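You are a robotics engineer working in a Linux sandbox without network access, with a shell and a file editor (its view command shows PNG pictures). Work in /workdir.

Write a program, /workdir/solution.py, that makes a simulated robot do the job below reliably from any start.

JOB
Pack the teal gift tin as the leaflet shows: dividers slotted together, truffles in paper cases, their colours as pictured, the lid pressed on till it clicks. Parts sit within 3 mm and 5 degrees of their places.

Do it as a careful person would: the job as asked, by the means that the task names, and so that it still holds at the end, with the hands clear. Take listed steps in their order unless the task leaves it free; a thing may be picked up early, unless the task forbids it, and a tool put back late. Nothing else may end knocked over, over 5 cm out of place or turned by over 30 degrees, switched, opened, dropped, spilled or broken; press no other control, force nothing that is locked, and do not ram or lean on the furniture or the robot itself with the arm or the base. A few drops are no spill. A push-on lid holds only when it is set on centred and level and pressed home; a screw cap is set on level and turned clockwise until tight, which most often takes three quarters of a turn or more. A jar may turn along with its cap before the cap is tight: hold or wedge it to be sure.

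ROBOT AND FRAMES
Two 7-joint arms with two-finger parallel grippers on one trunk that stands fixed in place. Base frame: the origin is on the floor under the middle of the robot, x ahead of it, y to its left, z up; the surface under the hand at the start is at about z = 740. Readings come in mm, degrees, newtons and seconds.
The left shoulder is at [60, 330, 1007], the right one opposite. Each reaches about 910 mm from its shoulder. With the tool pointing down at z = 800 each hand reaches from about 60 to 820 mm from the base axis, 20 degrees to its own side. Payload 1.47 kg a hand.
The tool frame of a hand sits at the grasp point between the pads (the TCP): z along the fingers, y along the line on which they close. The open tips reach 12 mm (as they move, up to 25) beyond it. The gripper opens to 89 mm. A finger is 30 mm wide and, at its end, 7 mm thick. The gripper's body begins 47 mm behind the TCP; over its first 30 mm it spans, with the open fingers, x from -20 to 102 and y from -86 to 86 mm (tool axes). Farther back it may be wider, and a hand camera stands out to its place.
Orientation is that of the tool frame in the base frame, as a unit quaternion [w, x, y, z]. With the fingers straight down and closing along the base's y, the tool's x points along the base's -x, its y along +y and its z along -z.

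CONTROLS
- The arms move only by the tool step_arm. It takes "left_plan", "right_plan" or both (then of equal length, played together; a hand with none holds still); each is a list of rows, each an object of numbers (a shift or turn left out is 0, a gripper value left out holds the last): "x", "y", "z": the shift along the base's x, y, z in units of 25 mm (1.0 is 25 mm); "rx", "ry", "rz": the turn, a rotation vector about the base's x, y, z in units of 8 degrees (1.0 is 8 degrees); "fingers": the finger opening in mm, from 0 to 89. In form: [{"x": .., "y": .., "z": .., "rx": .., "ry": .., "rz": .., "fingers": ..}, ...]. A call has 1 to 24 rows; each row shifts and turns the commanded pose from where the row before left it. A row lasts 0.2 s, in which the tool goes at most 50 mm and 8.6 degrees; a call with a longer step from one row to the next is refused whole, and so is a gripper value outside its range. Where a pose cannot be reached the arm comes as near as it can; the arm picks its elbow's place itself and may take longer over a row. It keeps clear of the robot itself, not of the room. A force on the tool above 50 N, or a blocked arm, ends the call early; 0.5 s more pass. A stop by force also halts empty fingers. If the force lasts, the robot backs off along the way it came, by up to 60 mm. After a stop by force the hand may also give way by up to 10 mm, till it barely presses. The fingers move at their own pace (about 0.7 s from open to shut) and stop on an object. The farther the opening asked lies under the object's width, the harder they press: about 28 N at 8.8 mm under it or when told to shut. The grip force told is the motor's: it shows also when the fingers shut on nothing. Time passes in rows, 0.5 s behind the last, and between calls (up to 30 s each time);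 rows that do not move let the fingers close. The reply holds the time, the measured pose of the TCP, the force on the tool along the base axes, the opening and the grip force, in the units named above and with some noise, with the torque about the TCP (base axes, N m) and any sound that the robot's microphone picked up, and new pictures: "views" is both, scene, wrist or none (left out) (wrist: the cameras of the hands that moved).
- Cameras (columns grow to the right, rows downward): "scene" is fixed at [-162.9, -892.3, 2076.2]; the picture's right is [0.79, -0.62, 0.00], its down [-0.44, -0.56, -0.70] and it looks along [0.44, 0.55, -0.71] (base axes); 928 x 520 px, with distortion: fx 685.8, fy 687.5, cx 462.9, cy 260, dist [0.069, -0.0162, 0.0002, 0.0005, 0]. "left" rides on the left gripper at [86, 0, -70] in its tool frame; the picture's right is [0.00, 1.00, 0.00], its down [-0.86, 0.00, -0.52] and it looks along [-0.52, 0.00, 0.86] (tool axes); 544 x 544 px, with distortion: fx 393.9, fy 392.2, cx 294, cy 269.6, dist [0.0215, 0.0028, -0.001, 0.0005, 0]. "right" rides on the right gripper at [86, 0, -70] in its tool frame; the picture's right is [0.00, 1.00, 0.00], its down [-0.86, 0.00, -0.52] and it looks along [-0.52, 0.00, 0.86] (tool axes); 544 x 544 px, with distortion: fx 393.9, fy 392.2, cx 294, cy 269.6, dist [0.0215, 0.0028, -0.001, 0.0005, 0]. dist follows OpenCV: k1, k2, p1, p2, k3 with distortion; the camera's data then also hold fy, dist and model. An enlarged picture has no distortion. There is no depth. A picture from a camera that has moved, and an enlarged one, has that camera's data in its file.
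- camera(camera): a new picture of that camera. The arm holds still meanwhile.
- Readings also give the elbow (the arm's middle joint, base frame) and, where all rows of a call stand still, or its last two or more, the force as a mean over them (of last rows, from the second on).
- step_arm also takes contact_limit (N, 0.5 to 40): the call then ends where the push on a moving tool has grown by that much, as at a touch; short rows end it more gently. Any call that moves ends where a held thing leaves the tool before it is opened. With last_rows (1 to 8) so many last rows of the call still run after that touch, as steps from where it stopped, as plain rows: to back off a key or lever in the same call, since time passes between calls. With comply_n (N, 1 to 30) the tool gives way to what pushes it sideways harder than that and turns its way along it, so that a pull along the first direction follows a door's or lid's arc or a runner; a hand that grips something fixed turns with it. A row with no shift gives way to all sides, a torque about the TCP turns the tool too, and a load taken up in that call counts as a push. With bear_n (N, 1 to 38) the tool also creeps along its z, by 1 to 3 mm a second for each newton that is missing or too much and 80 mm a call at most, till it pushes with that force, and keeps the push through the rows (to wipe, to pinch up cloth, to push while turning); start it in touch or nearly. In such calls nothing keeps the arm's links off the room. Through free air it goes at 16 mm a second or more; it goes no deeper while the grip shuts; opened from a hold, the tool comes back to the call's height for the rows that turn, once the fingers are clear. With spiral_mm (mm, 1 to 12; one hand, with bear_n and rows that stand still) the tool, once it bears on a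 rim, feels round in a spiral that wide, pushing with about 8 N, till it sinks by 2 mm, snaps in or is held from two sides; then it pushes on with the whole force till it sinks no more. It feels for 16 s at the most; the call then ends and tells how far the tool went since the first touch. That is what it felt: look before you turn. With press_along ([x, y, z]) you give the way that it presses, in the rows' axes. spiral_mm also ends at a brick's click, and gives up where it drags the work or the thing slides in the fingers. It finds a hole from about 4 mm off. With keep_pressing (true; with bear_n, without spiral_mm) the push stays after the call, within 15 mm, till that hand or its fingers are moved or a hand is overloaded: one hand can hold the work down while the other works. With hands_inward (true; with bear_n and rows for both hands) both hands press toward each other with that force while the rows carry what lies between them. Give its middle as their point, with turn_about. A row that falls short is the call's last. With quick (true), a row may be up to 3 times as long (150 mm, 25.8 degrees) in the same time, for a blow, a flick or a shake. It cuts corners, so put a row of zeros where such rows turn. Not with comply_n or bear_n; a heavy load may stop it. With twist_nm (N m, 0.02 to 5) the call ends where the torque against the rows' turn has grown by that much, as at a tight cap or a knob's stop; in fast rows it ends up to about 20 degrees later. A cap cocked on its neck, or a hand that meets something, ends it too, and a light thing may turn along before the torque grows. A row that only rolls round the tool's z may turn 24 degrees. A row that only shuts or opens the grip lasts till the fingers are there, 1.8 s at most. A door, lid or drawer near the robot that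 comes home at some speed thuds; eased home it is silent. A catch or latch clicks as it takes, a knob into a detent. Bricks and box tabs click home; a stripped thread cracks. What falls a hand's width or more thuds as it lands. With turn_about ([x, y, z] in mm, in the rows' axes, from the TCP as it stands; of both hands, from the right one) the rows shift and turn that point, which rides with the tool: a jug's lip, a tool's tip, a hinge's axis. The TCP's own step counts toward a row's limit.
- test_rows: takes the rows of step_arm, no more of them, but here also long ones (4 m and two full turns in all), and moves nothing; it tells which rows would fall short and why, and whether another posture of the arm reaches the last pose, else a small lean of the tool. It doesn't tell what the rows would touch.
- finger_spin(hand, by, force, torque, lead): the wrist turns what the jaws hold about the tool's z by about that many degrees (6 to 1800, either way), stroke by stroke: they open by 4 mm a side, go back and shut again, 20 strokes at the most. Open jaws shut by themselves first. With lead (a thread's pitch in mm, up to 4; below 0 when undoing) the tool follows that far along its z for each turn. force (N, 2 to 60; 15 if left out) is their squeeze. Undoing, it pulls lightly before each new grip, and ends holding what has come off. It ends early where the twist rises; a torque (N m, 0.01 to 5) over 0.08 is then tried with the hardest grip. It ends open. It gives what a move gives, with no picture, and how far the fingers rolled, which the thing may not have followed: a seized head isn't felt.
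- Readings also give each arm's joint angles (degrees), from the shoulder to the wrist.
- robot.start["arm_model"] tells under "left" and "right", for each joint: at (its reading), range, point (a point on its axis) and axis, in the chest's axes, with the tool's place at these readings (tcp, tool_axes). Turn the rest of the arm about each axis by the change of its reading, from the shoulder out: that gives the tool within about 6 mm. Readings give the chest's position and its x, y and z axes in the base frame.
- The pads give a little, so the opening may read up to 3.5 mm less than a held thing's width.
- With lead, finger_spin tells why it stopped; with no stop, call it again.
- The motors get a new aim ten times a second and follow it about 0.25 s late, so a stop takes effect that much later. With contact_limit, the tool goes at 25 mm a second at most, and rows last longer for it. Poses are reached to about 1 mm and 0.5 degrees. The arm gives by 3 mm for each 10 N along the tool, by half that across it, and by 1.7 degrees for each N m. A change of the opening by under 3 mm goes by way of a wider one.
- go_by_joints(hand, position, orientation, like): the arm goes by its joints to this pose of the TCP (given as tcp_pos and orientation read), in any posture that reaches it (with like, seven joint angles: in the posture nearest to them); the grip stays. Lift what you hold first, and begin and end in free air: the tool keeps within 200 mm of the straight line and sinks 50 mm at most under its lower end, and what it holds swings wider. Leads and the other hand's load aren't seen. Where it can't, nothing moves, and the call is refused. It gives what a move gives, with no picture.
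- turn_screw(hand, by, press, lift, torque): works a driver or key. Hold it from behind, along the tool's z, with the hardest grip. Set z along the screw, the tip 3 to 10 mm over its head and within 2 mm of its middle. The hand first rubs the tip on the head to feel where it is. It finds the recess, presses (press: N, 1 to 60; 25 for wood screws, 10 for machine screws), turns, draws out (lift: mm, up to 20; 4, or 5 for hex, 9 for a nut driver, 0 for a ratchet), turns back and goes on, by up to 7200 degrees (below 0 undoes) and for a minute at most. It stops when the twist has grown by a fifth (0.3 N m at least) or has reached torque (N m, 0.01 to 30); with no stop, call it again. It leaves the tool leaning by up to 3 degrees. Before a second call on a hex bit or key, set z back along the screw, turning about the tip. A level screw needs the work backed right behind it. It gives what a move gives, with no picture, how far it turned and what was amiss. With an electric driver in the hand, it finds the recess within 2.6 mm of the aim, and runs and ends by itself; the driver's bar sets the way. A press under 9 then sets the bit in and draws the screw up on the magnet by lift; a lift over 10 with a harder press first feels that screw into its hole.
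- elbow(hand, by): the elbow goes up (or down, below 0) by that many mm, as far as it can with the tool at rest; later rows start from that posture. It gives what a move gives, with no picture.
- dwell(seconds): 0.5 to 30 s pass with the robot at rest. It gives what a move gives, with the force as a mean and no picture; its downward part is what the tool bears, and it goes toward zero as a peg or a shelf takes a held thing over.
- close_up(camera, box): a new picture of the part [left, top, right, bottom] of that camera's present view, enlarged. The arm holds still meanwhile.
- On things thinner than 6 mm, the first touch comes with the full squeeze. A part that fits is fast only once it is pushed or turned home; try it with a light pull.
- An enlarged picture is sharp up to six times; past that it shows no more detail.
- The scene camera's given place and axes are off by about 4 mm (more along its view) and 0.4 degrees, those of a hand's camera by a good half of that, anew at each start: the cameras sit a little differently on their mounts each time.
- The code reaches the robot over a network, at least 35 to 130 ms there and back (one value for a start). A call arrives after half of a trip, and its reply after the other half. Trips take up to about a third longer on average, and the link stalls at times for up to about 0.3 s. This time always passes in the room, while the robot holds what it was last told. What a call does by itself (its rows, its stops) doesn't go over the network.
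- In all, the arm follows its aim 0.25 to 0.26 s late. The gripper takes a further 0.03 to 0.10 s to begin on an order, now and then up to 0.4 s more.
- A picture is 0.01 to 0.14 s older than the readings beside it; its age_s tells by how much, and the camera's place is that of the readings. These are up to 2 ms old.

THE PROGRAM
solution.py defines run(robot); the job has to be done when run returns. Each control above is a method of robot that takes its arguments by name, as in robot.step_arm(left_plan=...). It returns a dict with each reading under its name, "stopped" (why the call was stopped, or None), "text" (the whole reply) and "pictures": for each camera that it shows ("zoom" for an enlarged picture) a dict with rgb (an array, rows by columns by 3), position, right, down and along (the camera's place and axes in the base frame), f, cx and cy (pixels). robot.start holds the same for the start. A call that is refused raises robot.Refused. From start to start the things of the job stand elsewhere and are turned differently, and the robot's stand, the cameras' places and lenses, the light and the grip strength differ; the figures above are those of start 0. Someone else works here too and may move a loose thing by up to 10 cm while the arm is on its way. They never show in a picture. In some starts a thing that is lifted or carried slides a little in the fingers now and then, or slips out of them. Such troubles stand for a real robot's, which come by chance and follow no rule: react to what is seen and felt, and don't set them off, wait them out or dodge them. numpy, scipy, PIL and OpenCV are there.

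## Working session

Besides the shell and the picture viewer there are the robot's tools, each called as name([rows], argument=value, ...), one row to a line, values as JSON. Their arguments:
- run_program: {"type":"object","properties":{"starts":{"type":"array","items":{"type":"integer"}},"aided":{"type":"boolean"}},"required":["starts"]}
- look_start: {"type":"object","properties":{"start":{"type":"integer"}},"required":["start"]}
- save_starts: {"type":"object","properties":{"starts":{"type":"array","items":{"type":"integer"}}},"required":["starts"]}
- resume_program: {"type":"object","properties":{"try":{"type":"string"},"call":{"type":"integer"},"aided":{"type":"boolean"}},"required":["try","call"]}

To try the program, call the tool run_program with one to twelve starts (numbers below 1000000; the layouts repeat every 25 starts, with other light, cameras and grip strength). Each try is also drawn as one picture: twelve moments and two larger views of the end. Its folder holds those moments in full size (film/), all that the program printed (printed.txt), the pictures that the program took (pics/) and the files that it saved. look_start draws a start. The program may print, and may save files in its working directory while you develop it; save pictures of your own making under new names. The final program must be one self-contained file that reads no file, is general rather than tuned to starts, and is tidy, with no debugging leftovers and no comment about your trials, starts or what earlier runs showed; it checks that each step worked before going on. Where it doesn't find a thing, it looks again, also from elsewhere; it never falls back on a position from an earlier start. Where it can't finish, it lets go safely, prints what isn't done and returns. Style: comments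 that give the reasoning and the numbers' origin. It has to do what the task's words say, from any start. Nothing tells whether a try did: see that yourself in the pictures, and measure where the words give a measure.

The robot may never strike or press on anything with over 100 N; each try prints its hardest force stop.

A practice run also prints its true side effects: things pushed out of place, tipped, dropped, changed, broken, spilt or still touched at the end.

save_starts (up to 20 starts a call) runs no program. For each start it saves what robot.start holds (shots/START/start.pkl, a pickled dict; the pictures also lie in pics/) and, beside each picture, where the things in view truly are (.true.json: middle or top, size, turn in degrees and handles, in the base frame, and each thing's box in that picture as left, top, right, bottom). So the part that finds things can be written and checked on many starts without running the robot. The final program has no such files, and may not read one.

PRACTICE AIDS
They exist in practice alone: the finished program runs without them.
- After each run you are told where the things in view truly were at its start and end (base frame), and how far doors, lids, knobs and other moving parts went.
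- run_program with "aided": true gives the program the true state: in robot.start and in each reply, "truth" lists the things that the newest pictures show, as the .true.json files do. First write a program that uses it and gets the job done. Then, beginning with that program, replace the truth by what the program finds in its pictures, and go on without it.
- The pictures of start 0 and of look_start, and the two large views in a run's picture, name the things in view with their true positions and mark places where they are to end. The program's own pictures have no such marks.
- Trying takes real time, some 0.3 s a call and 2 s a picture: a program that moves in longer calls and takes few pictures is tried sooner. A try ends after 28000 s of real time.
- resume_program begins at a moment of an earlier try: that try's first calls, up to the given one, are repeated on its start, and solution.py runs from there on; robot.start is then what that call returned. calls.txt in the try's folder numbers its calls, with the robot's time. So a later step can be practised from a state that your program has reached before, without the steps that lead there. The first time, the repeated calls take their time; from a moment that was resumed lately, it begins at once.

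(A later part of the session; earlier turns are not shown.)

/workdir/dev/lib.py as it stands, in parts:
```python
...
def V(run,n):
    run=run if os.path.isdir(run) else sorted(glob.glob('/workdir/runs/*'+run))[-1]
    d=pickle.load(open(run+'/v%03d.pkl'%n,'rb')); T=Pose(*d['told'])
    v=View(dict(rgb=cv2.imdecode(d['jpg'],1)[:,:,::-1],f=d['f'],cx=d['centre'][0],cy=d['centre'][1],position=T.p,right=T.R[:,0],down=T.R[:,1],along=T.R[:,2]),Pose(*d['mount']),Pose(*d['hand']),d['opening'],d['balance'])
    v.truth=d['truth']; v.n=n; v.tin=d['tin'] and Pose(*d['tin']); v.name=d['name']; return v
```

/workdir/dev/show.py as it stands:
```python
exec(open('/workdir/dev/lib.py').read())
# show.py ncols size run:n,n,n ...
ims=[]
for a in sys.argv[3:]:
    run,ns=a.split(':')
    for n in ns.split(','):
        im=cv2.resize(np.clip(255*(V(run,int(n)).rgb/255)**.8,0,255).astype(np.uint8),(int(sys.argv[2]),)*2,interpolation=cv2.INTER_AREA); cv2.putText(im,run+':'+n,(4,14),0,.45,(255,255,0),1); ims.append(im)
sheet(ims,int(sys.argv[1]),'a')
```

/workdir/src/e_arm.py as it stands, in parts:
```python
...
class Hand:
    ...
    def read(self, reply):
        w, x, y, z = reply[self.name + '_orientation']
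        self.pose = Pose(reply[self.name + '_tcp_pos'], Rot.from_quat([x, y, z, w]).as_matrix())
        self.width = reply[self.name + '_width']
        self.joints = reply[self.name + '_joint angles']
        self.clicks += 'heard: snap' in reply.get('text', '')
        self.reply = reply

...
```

```bash
cd /workdir && for s in 5 6 11; do echo "== $s"; cut -c1-170 runs/022_start$s/log.txt | grep -v "survey\|jump" | head -24; done; cat > dev/t_x.py <<'E'
exec(open('/workdir/dev/lib.py').read())
for run,ns in (('022_start5',range(36,42)),('022_start6',range(48,55)),('022_start11',range(7,14))):
    print(run,[(n,V(run,n).name[0]) for n in ns])
E
python3 dev/t_x.py
```

```text
== 5
   7.3 c2    > find_tin 
  28.5 c15   = find_tin -> None <483.8,136.1,753.5 y-1.6 t0.0> v6
  51.7 c27   = plan_tin  left <lambda> -> (<547.8,88.1,753.5 y-1.6 t0.0> 3.00) 
  51.7 c27   > move_tin  <547.8,88.1,753.5 y-1.6 t0.0> 3.00
  72.3 c30    = approach right <482.3,82.6,812.8 y-1.6 t0.0> -> -0.66 err [-0.3  1.7]
  73.4 c31    = grip right 0 -> 2.90 25.2N
  78.4 c33    = push right tips [540.6  38.7 789.4] short by -1.9
  80.4 c35    = grip right 14 -> 14.00 0.1N
  80.4 c35   = move_tin -> None <547.8,88.1,753.5 y-1.6 t0.0> v11
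  80.4 c35   > find_tin 
  88.0 c39   = find_tin -> None <541.3,89.4,753.5 y-1.4 t0.0> v12
  88.0 c39   > calibrate  right
 109.3 c52   = calibrate -> None [-0.08  4.67  2.26] [0.45 0.21 0.05] <542.5,92.2,753.5 y-1.3 t1.0> eye  TRUE tin [543.0, 92.0, 775.0] y-1.0 (est-true [-0.5  0.2]);
 109.3 c52   > calibrate  left
 140.8 c68    > find_tin 
 145.9 c70    = find_tin -> None <540.9,89.7,753.5 y-1.4 t0.0> v26
 168.0 c84    > find_tin 
 173.7 c87    = find_tin -> None <540.8,89.3,753.5 y-1.4 t0.0> v34
 197.4 c101   > find_tin 
 202.8 c103   = find_tin -> None <541.1,89.5,753.5 y-1.4 t0.0> v42
 202.8 c103  ! calibrate Trouble('the left camera cannot be calibrated')
== 6
   7.4 c2    > find_tin 
  32.3 c16   = find_tin -> None <509.4,4.9,753.5 y-31.4 t0.0> v6
  58.5 c28   = plan_tin  left <lambda> -> (<557.4,44.9,753.5 y-31.4 t0.0> 3.00) 
  58.5 c28   > move_tin  <557.4,44.9,753.5 y-31.4 t0.0> 3.00
  75.3 c30    = approach left <481.5,-40.7,812.8 y-31.4 t0.0> -> 0.94 err [-3.2 -0.7]
  76.4 c31    = grip left 0 -> 2.80 23.0N
  78.7 c33    = push left tips [485.  -36.1 791.9] short by 0.6
  80.8 c35    = grip left 14 -> 14.20 0.0N
  80.8 c35   = move_tin -> None <557.4,44.9,753.5 y-31.4 t0.0> v11
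  80.8 c35   > find_tin 
  83.5 c38   = find_tin -> None <513.3,9.1,753.5 y-31.3 t0.0> v12
 108.0 c54   = plan_tin  left <lambda> -> (<553.3,49.1,753.5 y-31.3 t0.0> 3.00) 
 108.0 c54   > move_tin  <553.3,49.1,753.5 y-31.3 t0.0> 3.00
 125.8 c57    = approach left <485.5,-36.6,812.8 y-31.3 t0.0> -> 0.24 err [-1.  -2.9]
 127.0 c58    = grip left 0 -> 3.30 22.7N
 129.0 c60    = push left tips [486.8 -36.  791.9] short by 0.6
 131.5 c62    = grip left 14 -> 14.20 0.0N
 131.5 c62   = move_tin -> None <553.3,49.1,753.5 y-31.3 t0.0> v17
 131.5 c62   > find_tin 
 134.2 c65   = find_tin -> None <513.6,9.0,753.5 y-31.0 t0.0> v18
 156.4 c80   = plan_tin  left <lambda> -> (<553.6,49.0,753.5 y-31.0 t0.0> 3.00) 
 156.4 c80   > move_tin  <553.6,49.0,753.5 y-31.0 t0.0> 3.00
 173.4 c82    = approach left <486.0,-36.8,812.8 y-31.0 t0.0> -> 1.04 err [-1.1  0. ]
 174.4 c83    = grip left 0 -> 3.10 23.5N
== 11
   8.1 c2    > find_tin 
  27.1 c15   = find_tin -> None <591.5,59.7,753.5 y-90.1 t0.0> v6
  27.1 c15   > calibrate  right
  57.4 c28    > find_tin 
  70.3 c32    = find_tin -> None <591.7,60.0,753.5 y-89.9 t0.0> v13
  91.0 c45    > find_tin 
 102.4 c49    = find_tin -> None <592.0,58.8,753.5 y-90.0 t0.0> v20
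 125.3 c62    > find_tin 
 137.6 c66    = find_tin -> None <591.3,59.5,753.5 y-89.9 t0.0> v27
 137.6 c66   ! calibrate Trouble('the right camera cannot be calibrated')
022_start5 [(36, 'l'), (37, 'l'), (38, 'l'), (39, 'l'), (40, 'l'), (41, 'l')]
022_start6 [(48, 'l'), (49, 'l'), (50, 'l'), (51, 'l'), (52, 'l'), (53, 'l'), (54, 'l')]
022_start11 [(7, 'r'), (8, 'r'), (9, 'r'), (10, 'r'), (11, 'r'), (12, 'r'), (13, 'l')]
```

```bash
cd /workdir && rm -f v/a.png; python3 dev/show.py 4 400 022_start5:12,20,21,24 022_start6:6,12,48,52 022_start11:7,8,10,12; grep -h "gift" -A0 runs/022_start5/log.txt | head -2;  python3 - <<'E'
exec(open('/workdir/dev/lib.py').read())
for r,n in (('022_start5',6),('022_start5',20),('022_start6',6),('022_start6',48),('022_start11',7)):
    print([t for t in V(r,n).truth if 'tin' in t['name']])
E
```

```text
[{'name': 'gift tin', 'centre': [485.0, 139.0, 775.0], 'size': [162.0, 110.0, 45.0], 'yaw': -1.0, 'tilt': 2, 'foot_top_z': [749.0, 800.0]}]
[{'name': 'gift tin', 'centre': [543.0, 92.0, 775.0], 'size': [162.0, 110.0, 45.0], 'yaw': -1.0, 'tilt': 1, 'foot_top_z': [752.0, 799.0]}]
[{'name': 'gift tin', 'centre': [509.0, 5.0, 775.0], 'size': [162.0, 110.0, 45.0], 'yaw': -31.0, 'tilt': 2, 'foot_top_z': [749.0, 801.0]}]
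[{'name': 'gift tin', 'centre': [514.0, 12.0, 775.0], 'size': [162.0, 110.0, 45.0], 'yaw': -31.0, 'tilt': 2, 'foot_top_z': [750.0, 801.0]}]
[{'name': 'gift tin', 'centre': [589.0, 60.0, 776.0], 'size': [162.0, 110.0, 45.0], 'yaw': -90.0, 'tilt': 0, 'foot_top_z': [754.0, 799.0]}]
```

View /workdir/v/a.png

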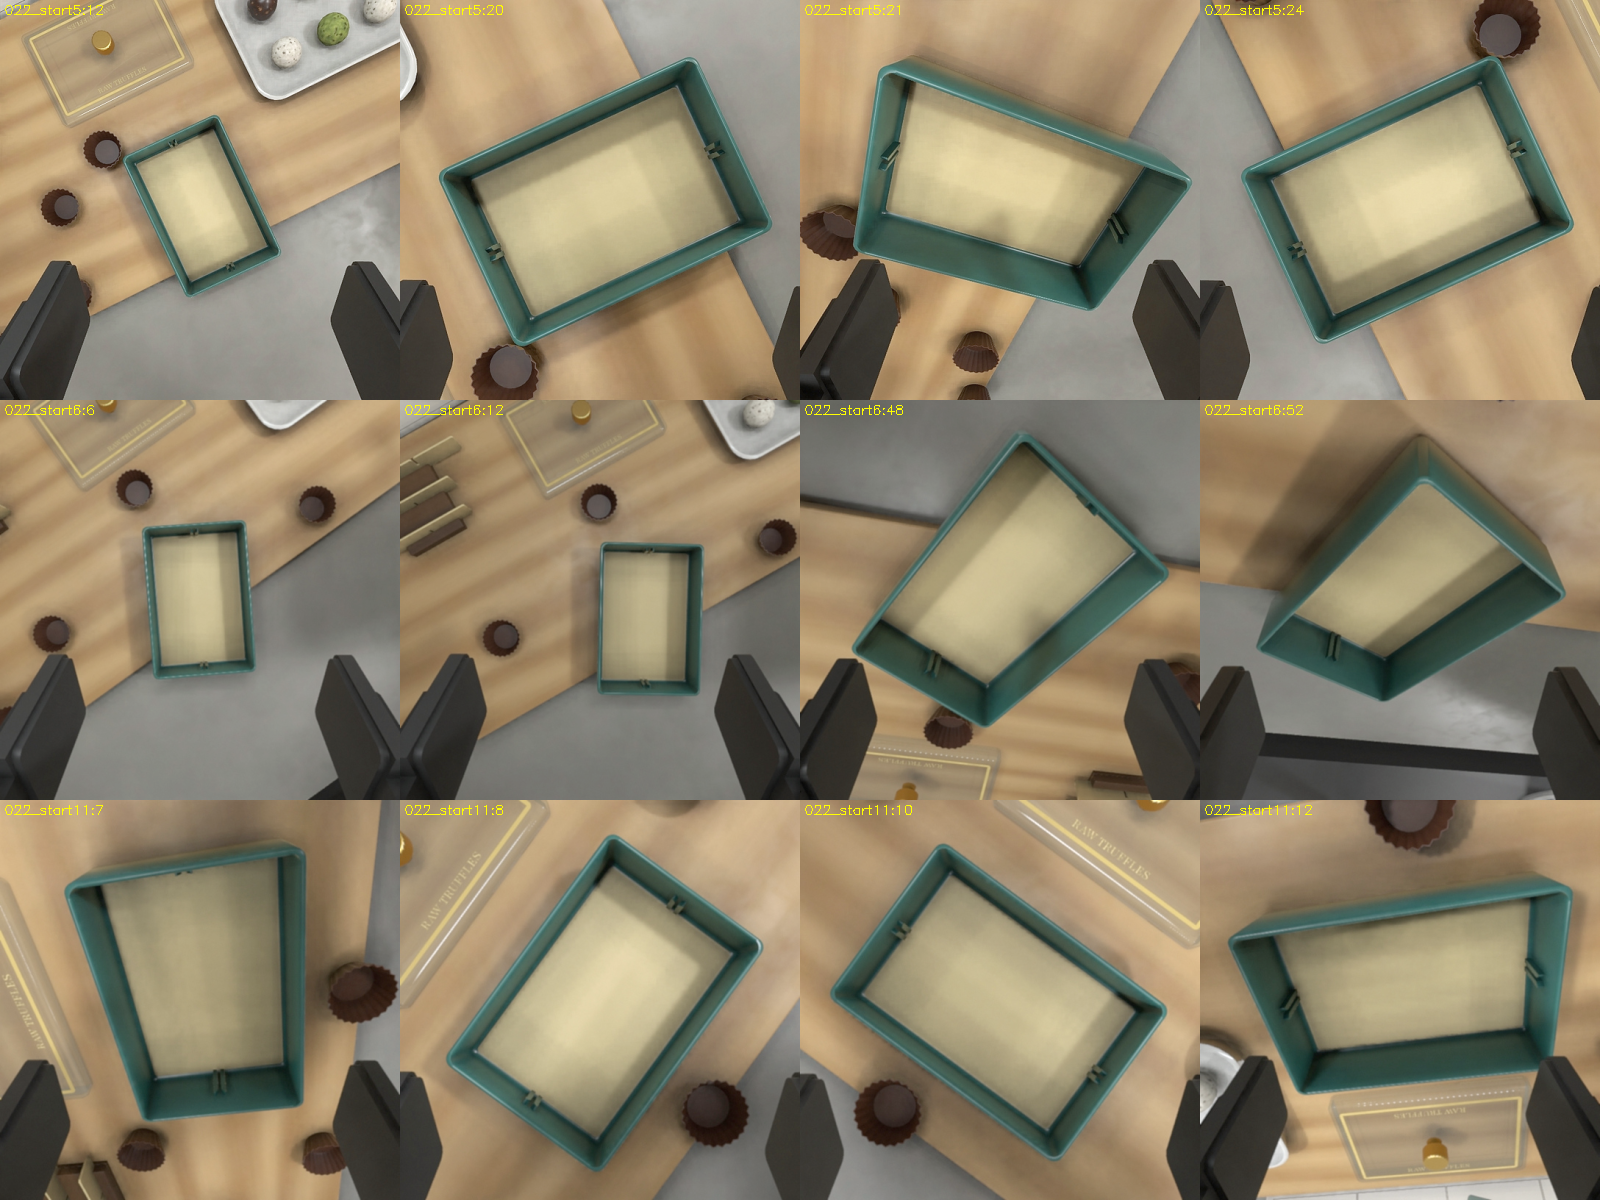

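```bash
cd /workdir && wc -l src/*.py && cat src/f_table.py
```

```text
  110 src/a_head.py
  186 src/c_view.py
  267 src/d_things.py
  265 src/e_arm.py
  235 src/f_table.py
  148 src/g_dividers.py
  132 src/h_cases.py
   72 src/i_truffles.py
   87 src/j_lid.py
   47 src/k_run.py
 1549 total
# The tin's six cells lie on a 52 mm grid. Seen from above with the tin's length from left to right, the leaflet
# shows pistachio, coconut, dark in the far row and the reverse in the near one: the same from either side.
CELLS = [(np.array([x, y, TIN_FLOOR]), kind) for y, kinds in ((26.2, ('pistachio', 'coconut', 'dark')),
                                                              (-26.2, ('dark', 'coconut', 'pistachio')))
         for x, kind in zip((-52.2, 0, 52.2), kinds)]
MIDDLES = np.array([cell for cell, _ in CELLS])


class Table:
    """The two hands, what they have seen of the table, and the tin on it."""

    def __init__(self, robot):
        self.hands = self.left, self.right = Hand(robot, 'left'), Hand(robot, 'right')
        self.busy = self.left
        self.tin = self.inside = self.bounds = None
        self.views, self.surveys, self.leads = [], 0, {}
        for hand in self.hands:
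            hand.jump(hand.home)

    def other(self, hand):
        return self.right if hand is self.left else self.left

    def use(self, hand):
        """Make room for a hand by parking the other one."""
        self.other(hand).park()
        self.busy = hand
        return hand

    def nearest(self, p):
        return sorted(self.hands, key=lambda hand: hand.distance(p))

    def survey(self):
        """Look the whole table over from 430 mm up, each time from other places.

        A view spans 590 mm, but only the 200 mm between the fingers reach the near edge, hence the close spacing.
        """
        x, aside = ((620, 0), (540, -60), (650, 25))[self.surveys % 3]
        self.surveys += 1
        self.views, self.leads = [], {}
        for hand, ys in ((self.right, (-75, -240)), (self.left, (90, 255, 400))):
            for y in ys:
                self.use(hand).travel(hand.vantage(np.array([x, y + aside, BOARD]), 430, 0), fingers=89)
                self.views.append(hand.look())

    def in_tin(self, p, margin=0.):
        return np.all(np.abs(self.tin.into(p)[..., :2]) < np.array([81, 55]) + margin, axis=-1)

    def within_bounds(self, p):
        return np.all((self.bounds[0] < p[:2]) & (p[:2] < self.bounds[1]))

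    def spotted(self, spot):
        """What `spot` finds outside the tin in the survey's pictures, as (score, place, ...), best first."""
        return distinct([find for view in self.views for find in spot(view, view.camera.p, 260)
                         if not self.in_tin(find[1]) and self.within_bounds(find[1])], 25)

    def find(self, name, spot, examine, keep=False):
        """Follow up the survey's leads till one bears a close look; survey anew when they run out."""
        for fresh in range(3):
            if fresh:
                self.survey()
            if name not in self.leads:
                self.leads[name] = self.spotted(spot)
            while self.leads[name]:
                lead = self.leads[name].pop(0)
                found = examine(lead[1])
                if found is not None:
                    self.leads[name][:0] = [lead] * keep
                    return found
        raise Lost(f'no {name} is to be seen')

    def find_tin(self):
        """Look round about where the tin was, then over the whole table."""
        for fresh in range(4):
            if fresh or self.tin is None:
                self.survey()
                self.tin = max((find for view in self.views for find in tins(view)), key=lambda find: find[0])[1]
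            hand = self.use(self.nearest(self.tin.p)[0])
            pose, share = spot_tin(hand.look_down(self.tin.p + TIN_RIM * UP, 330, 210), self.tin.p, 110)
            if share > 0.6:
                self.tin = pose
                return
        raise Trouble('the tin is not to be seen')

    def track_tin(self, view):
        """Update the tin's place from a picture; False if it isn't where it was."""
        pose, share = fit([view], tin_outline, self.tin, [2, 2, 0, 0, 0, 1.5], [4, 2, 1.2])
        if share > 0.55:
            self.tin = pose
        return share > 0.55

    def follow_tin(self, hand):
        """Look for the tin from where the hand hovers. True if it has stayed put, else find it for the next try."""
        view, before = hand.look(), self.tin
        if not self.track_tin(view):
            self.tin, share = spot_tin(view, before.p, 110)
            if share < 0.6:
                hand.shift(100 * UP)
                self.tin, share = spot_tin(hand.look(), before.p, 110)
            if share < 0.6:
                self.tin = before
                raise Trouble('the tin has gone from under the hand')
        return before.gap(self.tin)[0] < 6 and before.gap(self.tin)[1] < 4, view

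    def inspect(self):
        """A picture of the tin from straight above, where no wall hides any of the cells."""
        for _ in range(3):
            view = self.use(self.busy).look_down(self.tin.p + 25 * UP, 250, 112)
            if self.track_tin(view):
                return view
            self.find_tin()
        raise Trouble('the tin cannot be measured')

    def calibrate(self, hand):
        """The camera sits a few mm off its told place. Views from all round the tin agree only for its true place."""
        for _ in range(3):
            self.use(hand)
            target, views = self.tin.p + 25 * UP, []
            for aside, distance, slant in ((-135, 210, 31), (-90, 260, 0), (-45, 190, 31), (0, 260, 0), (45, 230, 45),
                                           (90, 260, 0), (135, 190, 31)):
                pose = hand.vantage(target, distance, hand.chain.azimuth(target) + aside, slant)
                if hand.reaches(pose):
                    hand.travel(pose, fingers=89)
                    views.append(hand.look(target, 125))
            pose, share = fit(views, lambda eye: tin_outline(eye, empty=True), self.tin, [9, 9, 0, 0.2, 0.2, 5],
                              [7, 4, 2, 1.2, 1.2], mount_slack=[4, 4, 7, 0.5, 0.5, 0.5])
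            if share > 0.85 and len(views) > 3:
                self.tin, hand.mount = pose, views[0].told.inverse() @ views[0].camera
                return
            self.find_tin()
        raise Trouble(f'the {hand.name} camera cannot be calibrated')

    def chart(self):
        """From the survey: how far points are from anything but the tin. Also notes how far inside the board they are."""
        step, points = 4., grid([620, 80, BOARD], 600, 4.)
        seen, bare = np.zeros((2,) + points.shape[:2], bool)
        for view in self.views:
            visible = view.sees(points)
            for height in (0, TIN_RIM / 2, TIN_RIM):
                visible &= ~self.in_tin(points + (view.camera.p - points) * height / (view.camera.p[2] - BOARD), 8)
            seen |= visible
            bare |= visible & (view.at(wood, points) > 0.5)
        bare = ndimage.binary_opening(bare)
        labels, _ = ndimage.label(ndimage.binary_closing(bare | self.in_tin(points, 10), iterations=2))
        outline = np.argwhere(bare & (labels == np.bincount(labels[bare]).argmax()))[:, ::-1].astype(np.float32)
        corners = cv2.boxPoints(cv2.minAreaRect(outline))
        board = cv2.fillConvexPoly(np.zeros(bare.shape, np.uint8), np.rint(corners).astype(int), 1)
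        # The counter is free in front of the board and to its right. The leaflet stands just behind it, and a wall
        # 180 mm to its left, from which the hand has to keep 130 mm.
        self.bounds = points[0, 0, :2] + step * np.array([corners.min(0), corners.max(0)]) + [[-230, -200], [20, 50]]
        inside = ndimage.distance_transform_edt(board) * step - step / 2
        taken = ndimage.binary_opening(seen & ~bare & (inside > 8), np.ones((2, 2)))
        for _, p in self.spotted(spot_cases):
            taken |= np.linalg.norm(points - p, axis=-1) < CASE_RIM + 3
        for _, _, lid in self.spotted(lids)[:1]:
            taken |= np.all(np.abs(lid.into(points)[..., :2]) < [86, 60], axis=-1)
        room = ndimage.distance_transform_edt(~taken) * step

        def reader(image):
            return lambda p: ndimage.map_coordinates(image, np.atleast_2d(p - points[0, 0]).T[1::-1] / step, order=1)
        self.inside = reader(inside)
        return reader(room)

    def free_spot(self, hand, near):
        """A bare place on the board, within easy reach of a hand, to set something down."""
        room = self.chart()
        points = grid([600, 80, BOARD], 400, 8.).reshape(-1, 3)
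        space = np.minimum(room(points), np.linalg.norm(np.maximum(np.abs(self.tin.into(points)[:, :2]) - [81, 55], 0), axis=1))
        merit = (np.minimum(space, 60) + 2 * np.minimum(self.inside(points), 30) - np.maximum(hand.distance(points) - 540, 0) / 4
                 - np.linalg.norm(points - near, axis=1) / 30)
        return points[merit.argmax()]

    def suits(self, hand, tin, margin=0.):
        """Every cell must lie over the board, or the tin would rock, and within the hand's reach."""
        cells = tin.out(MIDDLES)
        return hand.distance(cells).max() < hand.span - margin and self.inside(cells).min() > margin

    def station(self, hand):
        """See that the tin stands where this hand can work in it."""
        for _ in range(3):
            if self.suits(hand, self.tin):
                break
            self.survey()
            plan = self.plan_tin(hand, self.chart())
            if plan is None:
                break
            try:
                self.move_tin(*plan)
            except Trouble as trouble:
                print('Moving the tin:', trouble)
                self.busy.grip(16)
            self.find_tin()
        return self.use(hand)

    def plan_tin(self, hand, room):
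        """The nearest place that suits, and how high to lift the tin: just enough to slide it, or over the cases."""
        body = np.vstack([rectangle(81 * s, 55 * s, 0, spacing=8.)[:, :3] for s in (1, 0.7, 0.4)])
        moves = [(x, y, yaw) for x in range(-160, 161, 8) for y in range(-200, 201, 8) for yaw in range(-90, 91, 10)]
        least, over = min(room(self.tin.out(body)).min() - 2, 6), None
        for x, y, yaw in sorted(moves, key=lambda move: np.hypot(*move[:2]) + 1.5 * abs(move[2])):
            def place(share):
                return Pose(self.tin.p + share * np.array([x, y, 0]), yawed(share * yaw) @ self.tin.R)
            goal = place(1)
            if self.suits(hand, goal, 10) and room(goal.out(body)).min() > 10:
                if all(room(place(share).out(body)).min() > least for share in np.arange(0.05, 1, 0.05)):
                    return goal, 3.
                over = over or (goal, 27.)
        return over

    def move_tin(self, goal, lift):
        """Pinch the middle of a long wall, which no divider meets."""
        holds = [at_tips(np.array([0, side * 53.5, TIN_RIM - 10]), tool(yaw)) for side in (1, -1) for yaw in (0, 180)]
        ease, hand, hold = max(((min(hand.chain.ease(pose.p, pose.R) for pose in (raised(self.tin @ hold), raised(goal @ hold))),
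                                 hand, hold) for hand in self.hands for hold in holds), key=lambda option: option[0])
        if ease < 0:
            raise Trouble('no wall is within reach')
        self.use(hand).travel(raised(self.tin @ hold), fingers=22)
        if hand.approach(self.tin @ hold) > 4 or not 1 < hand.grip(0) < 6:
            raise Trouble('the fingers missed the wall')
        hand.shift(lift * UP, step=5)
        hand.move((goal @ hold).shifted(lift * UP), step=5, touch=6)
        hand.shift(-(lift + 3) * UP, step=3, touch=2.5)
        hand.grip(14)
        self.tin = goal


def lids(view, near, half):
    pose, share = spot_lid(view, near, BOARD, half - 60)
    frame = pose.out(rectangle(*FRAME[:2], LID_TOP)[:, :3])
    score = share * view.sees(frame).mean()
    return [(score, pose.p, pose)] if score > 0.15 else []


def tins(view):
    pose, share = spot_tin(view, view.camera.p, 180)
    return [(share * view.sees(pose.out(rectangle(79.5, 53.5, TIN_RIM)[:, :3])).mean(), pose)]
```

```bash
cd /workdir && cat src/a_head.py src/c_view.py
```

```text
import numpy as np
import cv2
from scipy import ndimage, optimize
from scipy.spatial.transform import Rotation as Rot

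UP = np.array([0., 0., 1.])
NATURAL = np.diag([1., -1., -1.])


class Trouble(Exception):
    """A step can't be done."""


class Lost(Trouble):
    """A part is nowhere to be seen."""


class Slip(Trouble):
    """A part has fallen out of the fingers."""


def unit(v):
    v = np.array(v, float)
    return v / np.linalg.norm(v, axis=-1, keepdims=True)


def wrap(angle, period=360.):
    return (angle + period / 2) % period - period / 2


def turn(vector):
    """Rotation matrix of a rotation vector given in degrees."""
    return Rot.from_rotvec(np.array(vector, float), degrees=True).as_matrix()


def turn_of(R):
    return Rot.from_matrix(R).as_rotvec(degrees=True)


def yawed(yaw):
    return turn([0, 0, yaw])


def heading(v):
    return np.degrees(np.arctan2(v[1], v[0]))


def tool(yaw, pitch=0., roll=0.):
    """Fingers down with the camera's side toward `yaw`; `pitch` swings the fingertips toward that side."""
    return yawed(yaw) @ turn([roll, -pitch, 0]) @ NATURAL


def swing_between(a, b):
    """The shortest turn that takes direction a to direction b."""
    axis = np.cross(a, b)
    size = np.linalg.norm(axis)
    return np.eye(3) if size < 1e-9 else turn(axis / size * np.degrees(np.arctan2(size, np.dot(a, b))))


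def split(R):
    """Undo tool(): the yaw, and the lean as a rotation vector in the yawed frame."""
    upright = swing_between(R[:, 2], -UP) @ R
    yaw = heading(upright[:, 0])
    return yaw, turn_of(yawed(-yaw) @ R @ NATURAL)


def tip_length(opening):
    """How far the fingertips reach beyond the TCP: they swing on 55 mm links."""
    return np.sqrt(55. ** 2 - ((opening - 18.) / 2) ** 2) - 30.


class Pose:
    """A body's place p and axes R in the base frame."""

    def __init__(self, p, R):
        self.p, self.R = np.array(p, float), R

    def out(self, points):
        return self.p + np.asarray(points, float) @ self.R.T

    def into(self, points):
        return (np.asarray(points, float) - self.p) @ self.R

    def __matmul__(self, other):
        return Pose(self.out(other.p), self.R @ other.R)

    def inverse(self):
        return Pose(-self.p @ self.R, self.R.T)

    def nudged(self, d):
        """Shifted by d[:3] mm along and turned by d[3:] degrees about its own axes."""
        return self @ Pose(d[:3], turn(d[3:]))

    def shifted(self, d):
        return Pose(self.p + d, self.R)

    def gap(self, other):
        """How far another pose is off: mm and degrees."""
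        return np.linalg.norm(other.p - self.p), np.linalg.norm(turn_of(other.R @ self.R.T))

    @property
    def yaw(self):
        return heading(self.R[:, 0])

    @property
    def tilt(self):
        return np.degrees(np.arccos(np.clip(self.R[2, 2], -1, 1)))


LEVEL = Pose([0, 0, 0], np.eye(3))
def camera_pose(picture):
    axes = np.array([picture['right'], picture['down'], picture['along']], float).T
    return Pose(picture['position'], Rot.from_matrix(axes).as_matrix())


class View:
    """A distortion-free picture, its camera's pose and the hand that took it."""

    def __init__(self, picture, mount, hand, opening, balance):
        self.rgb = picture['rgb'].astype(np.float32) * balance + 2
        self.f, self.centre = picture['f'], np.array([picture['cx'], picture['cy']])
        self.told = camera_pose(picture)
        self.camera = self.told @ mount
        self.hand, self.opening = hand, opening
        self.made = {}

    def signal(self, kind):
        if kind not in self.made:
            self.made[kind] = kind(*np.moveaxis(cv2.GaussianBlur(self.rgb, (0, 0), 0.7), -1, 0)).astype(np.float32)
        return self.made[kind]

    def project(self, points):
        X = self.camera.into(points)
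        return self.centre + self.f * X[..., :2] / np.maximum(X[..., 2:], 1)

    def sees(self, points, margin=0.):
        """Which points lie in the picture and are not behind the hand's own fingers."""
        uv = self.project(points)
        seen = np.all((uv > margin) & (uv < np.array(self.rgb.shape[1::-1]) - 1 - margin), axis=-1)
        eye, X = self.hand.into(self.camera.p), self.hand.into(points)
        tip = tip_length(self.opening)
        for x in (17, 6, -6, -17):                  # slices through the fingers' width
            share = (eye[0] - x) / np.maximum(eye[0] - X[..., 0], 1e-6)
            y, z = np.abs(eye[1] + share * (X[..., 1] - eye[1])), eye[2] + share * (X[..., 2] - eye[2])
            outer = self.opening / 2 + np.where(z > tip - 7, 8, np.where(z > tip - 36, 15, 45))
            seen &= ~((share < 1) & (z < tip + 2) & (y > self.opening / 2 - 2) & (y < outer))
        return seen

    def sample(self, image, uv):
        uv = np.asarray(uv, np.float32)
        grid = uv if uv.ndim == 3 else uv.reshape(1, -1, 2)
        got = cv2.remap(image, grid, None, cv2.INTER_LINEAR, borderMode=cv2.BORDER_REPLICATE)
        return got if uv.ndim == 3 else got[0]

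    def at(self, kind, points):
        return self.sample(self.signal(kind), self.project(points))

    def on_level(self, uv, z):
        rays = np.c_[(np.atleast_2d(uv) - self.centre) / self.f, np.ones(len(np.atleast_2d(uv)))] @ self.camera.R.T
        return self.camera.p + rays * ((z - self.camera.p[2]) / rays[:, 2:])


def grid(centre, half, step):
    """Points of a level square; rows run along y, columns along x."""
    ticks = np.arange(-half, half + step / 2, step)
    x, y = np.meshgrid(centre[0] + ticks, centre[1] + ticks)
    return np.stack([x, y, np.full_like(x, centre[2])], -1)


def match(image, step, marks, yaw=0.):
    """How well a template, a list of (samples, weight), fits at each place of an image with `step` mm pixels.

    The image may be an edge_map; then each entry of the template must run one way.
    """
    if callable(image):
        return sum(match(image(yawed(yaw) @ m[0, 6:9]), step, [(m, weight)], yaw) for m, weight in marks)
    half = int(max(np.linalg.norm(m[:, :2], axis=1).max() for m, _ in marks) / step) + 2
    kernel = np.zeros((2 * half + 1,) * 2, np.float32)
    for m, weight in marks:
        col, row = np.rint(m[:, :2] @ yawed(yaw)[:2, :2].T / step + half).astype(int).T
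        np.add.at(kernel, (row, col), weight / len(m))
    return cv2.filter2D(image.astype(np.float32), -1, kernel, borderType=cv2.BORDER_CONSTANT)


def search(image, points, marks, yaws, half):
    """Score and pose of a template's best level placing on a grid's image, within `half` mm of its middle."""
    best, allowed = (-np.inf, None), np.abs(points - points.mean((0, 1))).max(-1) <= half
    for yaw in yaws:
        score = np.where(allowed, match(image, points[0, 1, 0] - points[0, 0, 0], marks, yaw), -9)
        at = np.unravel_index(score.argmax(), score.shape)
        if score[at] > best[0]:
            best = (score[at], Pose(points[at], yawed(yaw)))
    return best


def peaks(score, points, least, apart):
    """The grid's points where the score tops `least` and all within `apart` mm, best first."""
    tops = (score > least) & (score == ndimage.maximum_filter(score, 5))
    return distinct(list(zip(score[tops], points[tops])), apart)


def distinct(finds, apart):
    """Of finds (score, place, ...) that lie within `apart` mm of each other keep the best; best first."""
    kept = []
    for find in sorted(finds, key=lambda find: -find[0]):
        if all(np.linalg.norm((find[1] - other[1])[:2]) > apart for other in kept):
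            kept.append(find)
    return kept


def segment(a, b, outward, spacing=2.):
    """Edge samples from a to b, as rows of point, tangent and the direction that leads off the body."""
    a, b = np.array(a, float), np.array(b, float)
    n = max(1, int(np.linalg.norm(b - a) / spacing))
    points = a + (np.arange(n)[:, None] + 0.5) / n * (b - a)
    return np.c_[points, np.tile(np.r_[unit(b - a), outward], (n, 1))]


def rectangle(half_x, half_y, z, corner=0., spacing=2.):
    """Edge samples of a level rectangle's four sides, stopping `corner` short of its corners."""
    sides = []
    for s in (1, -1):
        sides.append(segment([corner - half_x, s * half_y, z], [half_x - corner, s * half_y, z], [0, s, 0], spacing))
        sides.append(segment([s * half_x, corner - half_y, z], [s * half_x, half_y - corner, z], [s, 0, 0], spacing))
    return np.vstack(sides)


def circle(radius, z=0., n=48):
    """Edge samples of a level circle."""
    angle = np.arange(n) * 2 * np.pi / n
    out = np.c_[np.cos(angle), np.sin(angle), np.zeros(n)]
    return np.c_[radius * out + z * UP, np.cross(UP, out), out]


def inward(samples):
    return samples * np.repeat([1, 1, -1], 3)


def find_edges(view, pose, samples, kind, contrast, reach):
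    """Seek each sample's edge within `reach` mm: the place where the signal drops most on the way off the body."""
    P = pose.out(samples[:, :3])
    uv = view.project(P)
    along = unit(view.project(P + 0.1 * samples[:, 3:6] @ pose.R.T) - uv + 1e-9)
    normal = along[:, ::-1] * [1, -1]
    normal *= np.sign(np.sum(normal * (view.project(P + 0.1 * samples[:, 6:9] @ pose.R.T) - uv), 1))[:, None]
    scale = view.f / np.linalg.norm(pose.p - view.camera.p)
    step = max(0.5, 0.1 * scale)
    ticks = np.arange(-np.ceil(reach * scale / step) - 8, np.ceil(reach * scale / step) + 9) * step
    lines = uv[:, None] + ticks[None, :, None] * normal[:, None]
    profile = sum(view.sample(view.signal(kind), lines + 0.3 * scale * k * along[:, None]) for k in (-1, 0, 1)) / 3
    size = (lambda change: change) if profile.ndim == 2 else (lambda change: np.linalg.norm(change, axis=-1))
    drop = size(-ndimage.gaussian_filter1d(profile, 1.6, axis=1, order=1))
    i = 8 + drop[:, 8:-8].argmax(1)
    n = np.arange(len(i))
    before, peak, after = drop[n, i - 1], drop[n, i], drop[n, i + 1]
    offset = ticks[i] + step * np.clip((after - before) / np.maximum(2 * (2 * peak - before - after), 1e-9), -1, 1)
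    seen = view.sees(P, 3)
    good = seen & (size(profile[n, i - 6] - profile[n, i + 6]) > contrast) & (peak >= before) & (peak >= after)
    return P, normal, offset, seen, good


def fit(views, outline, pose, slack, reaches, mount_slack=None):
    """Move a body till its outline lies on the pictures' edges.

    outline(eye) gives a list of (samples, signal, least contrast) for an eye in the body's frame; `slack` is
    how far the body may be off along and about its axes. With `mount_slack` the camera's place on the hand is
    fitted too. Returns the pose and the share of the visible outline that lies on an edge.
    """
    slack = np.r_[slack, np.zeros(6) if mount_slack is None else mount_slack] + 1e-4
    total, share = np.zeros(12), 0.
    for reach in reaches:
        rows, misses, count = [], [], 0
        for view in views:
            for samples, kind, contrast in outline(pose.into(view.camera.p)):
                P, normal, offset, seen, good = find_edges(view, pose, samples, kind, contrast, reach)
                count += seen.sum()
                P, normal, offset = P[good], normal[good], offset[good]
                X = view.camera.into(P)
                push = np.c_[normal, -np.sum(normal * X[:, :2], 1) / X[:, 2]]      # mm of edge shift per mm
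                body = push @ view.camera.R.T @ pose.R
                rows.append(np.c_[body, np.radians(np.cross(pose.into(P), body)), -push, -np.radians(np.cross(X, push))])
                misses.append(offset * X[:, 2] / view.f)
        J, miss = np.vstack(rows), np.concatenate(misses)
        if len(miss) < 8:
            return pose, 0.
        d = np.zeros(12)
        for width in np.geomspace(reach, max(reach / 6, 0.2), 6):
            weight = 1 / (1 + ((miss - J @ d) / width) ** 2) ** 2 / max(0.4, reach / 3) ** 2
            d = np.linalg.solve((J.T * weight) @ J + np.diag(slack ** -2), (J.T * weight) @ miss - total / slack ** 2)
        total += d
        pose = pose.nudged(d[:6])
        if mount_slack is not None:
            for view in views:
                view.camera = view.camera.nudged(d[6:])
        share = np.sum(np.abs(miss - J @ d) < 0.45 * max(1, reach / 1.5)) / max(count, 1)
    return pose, share
```

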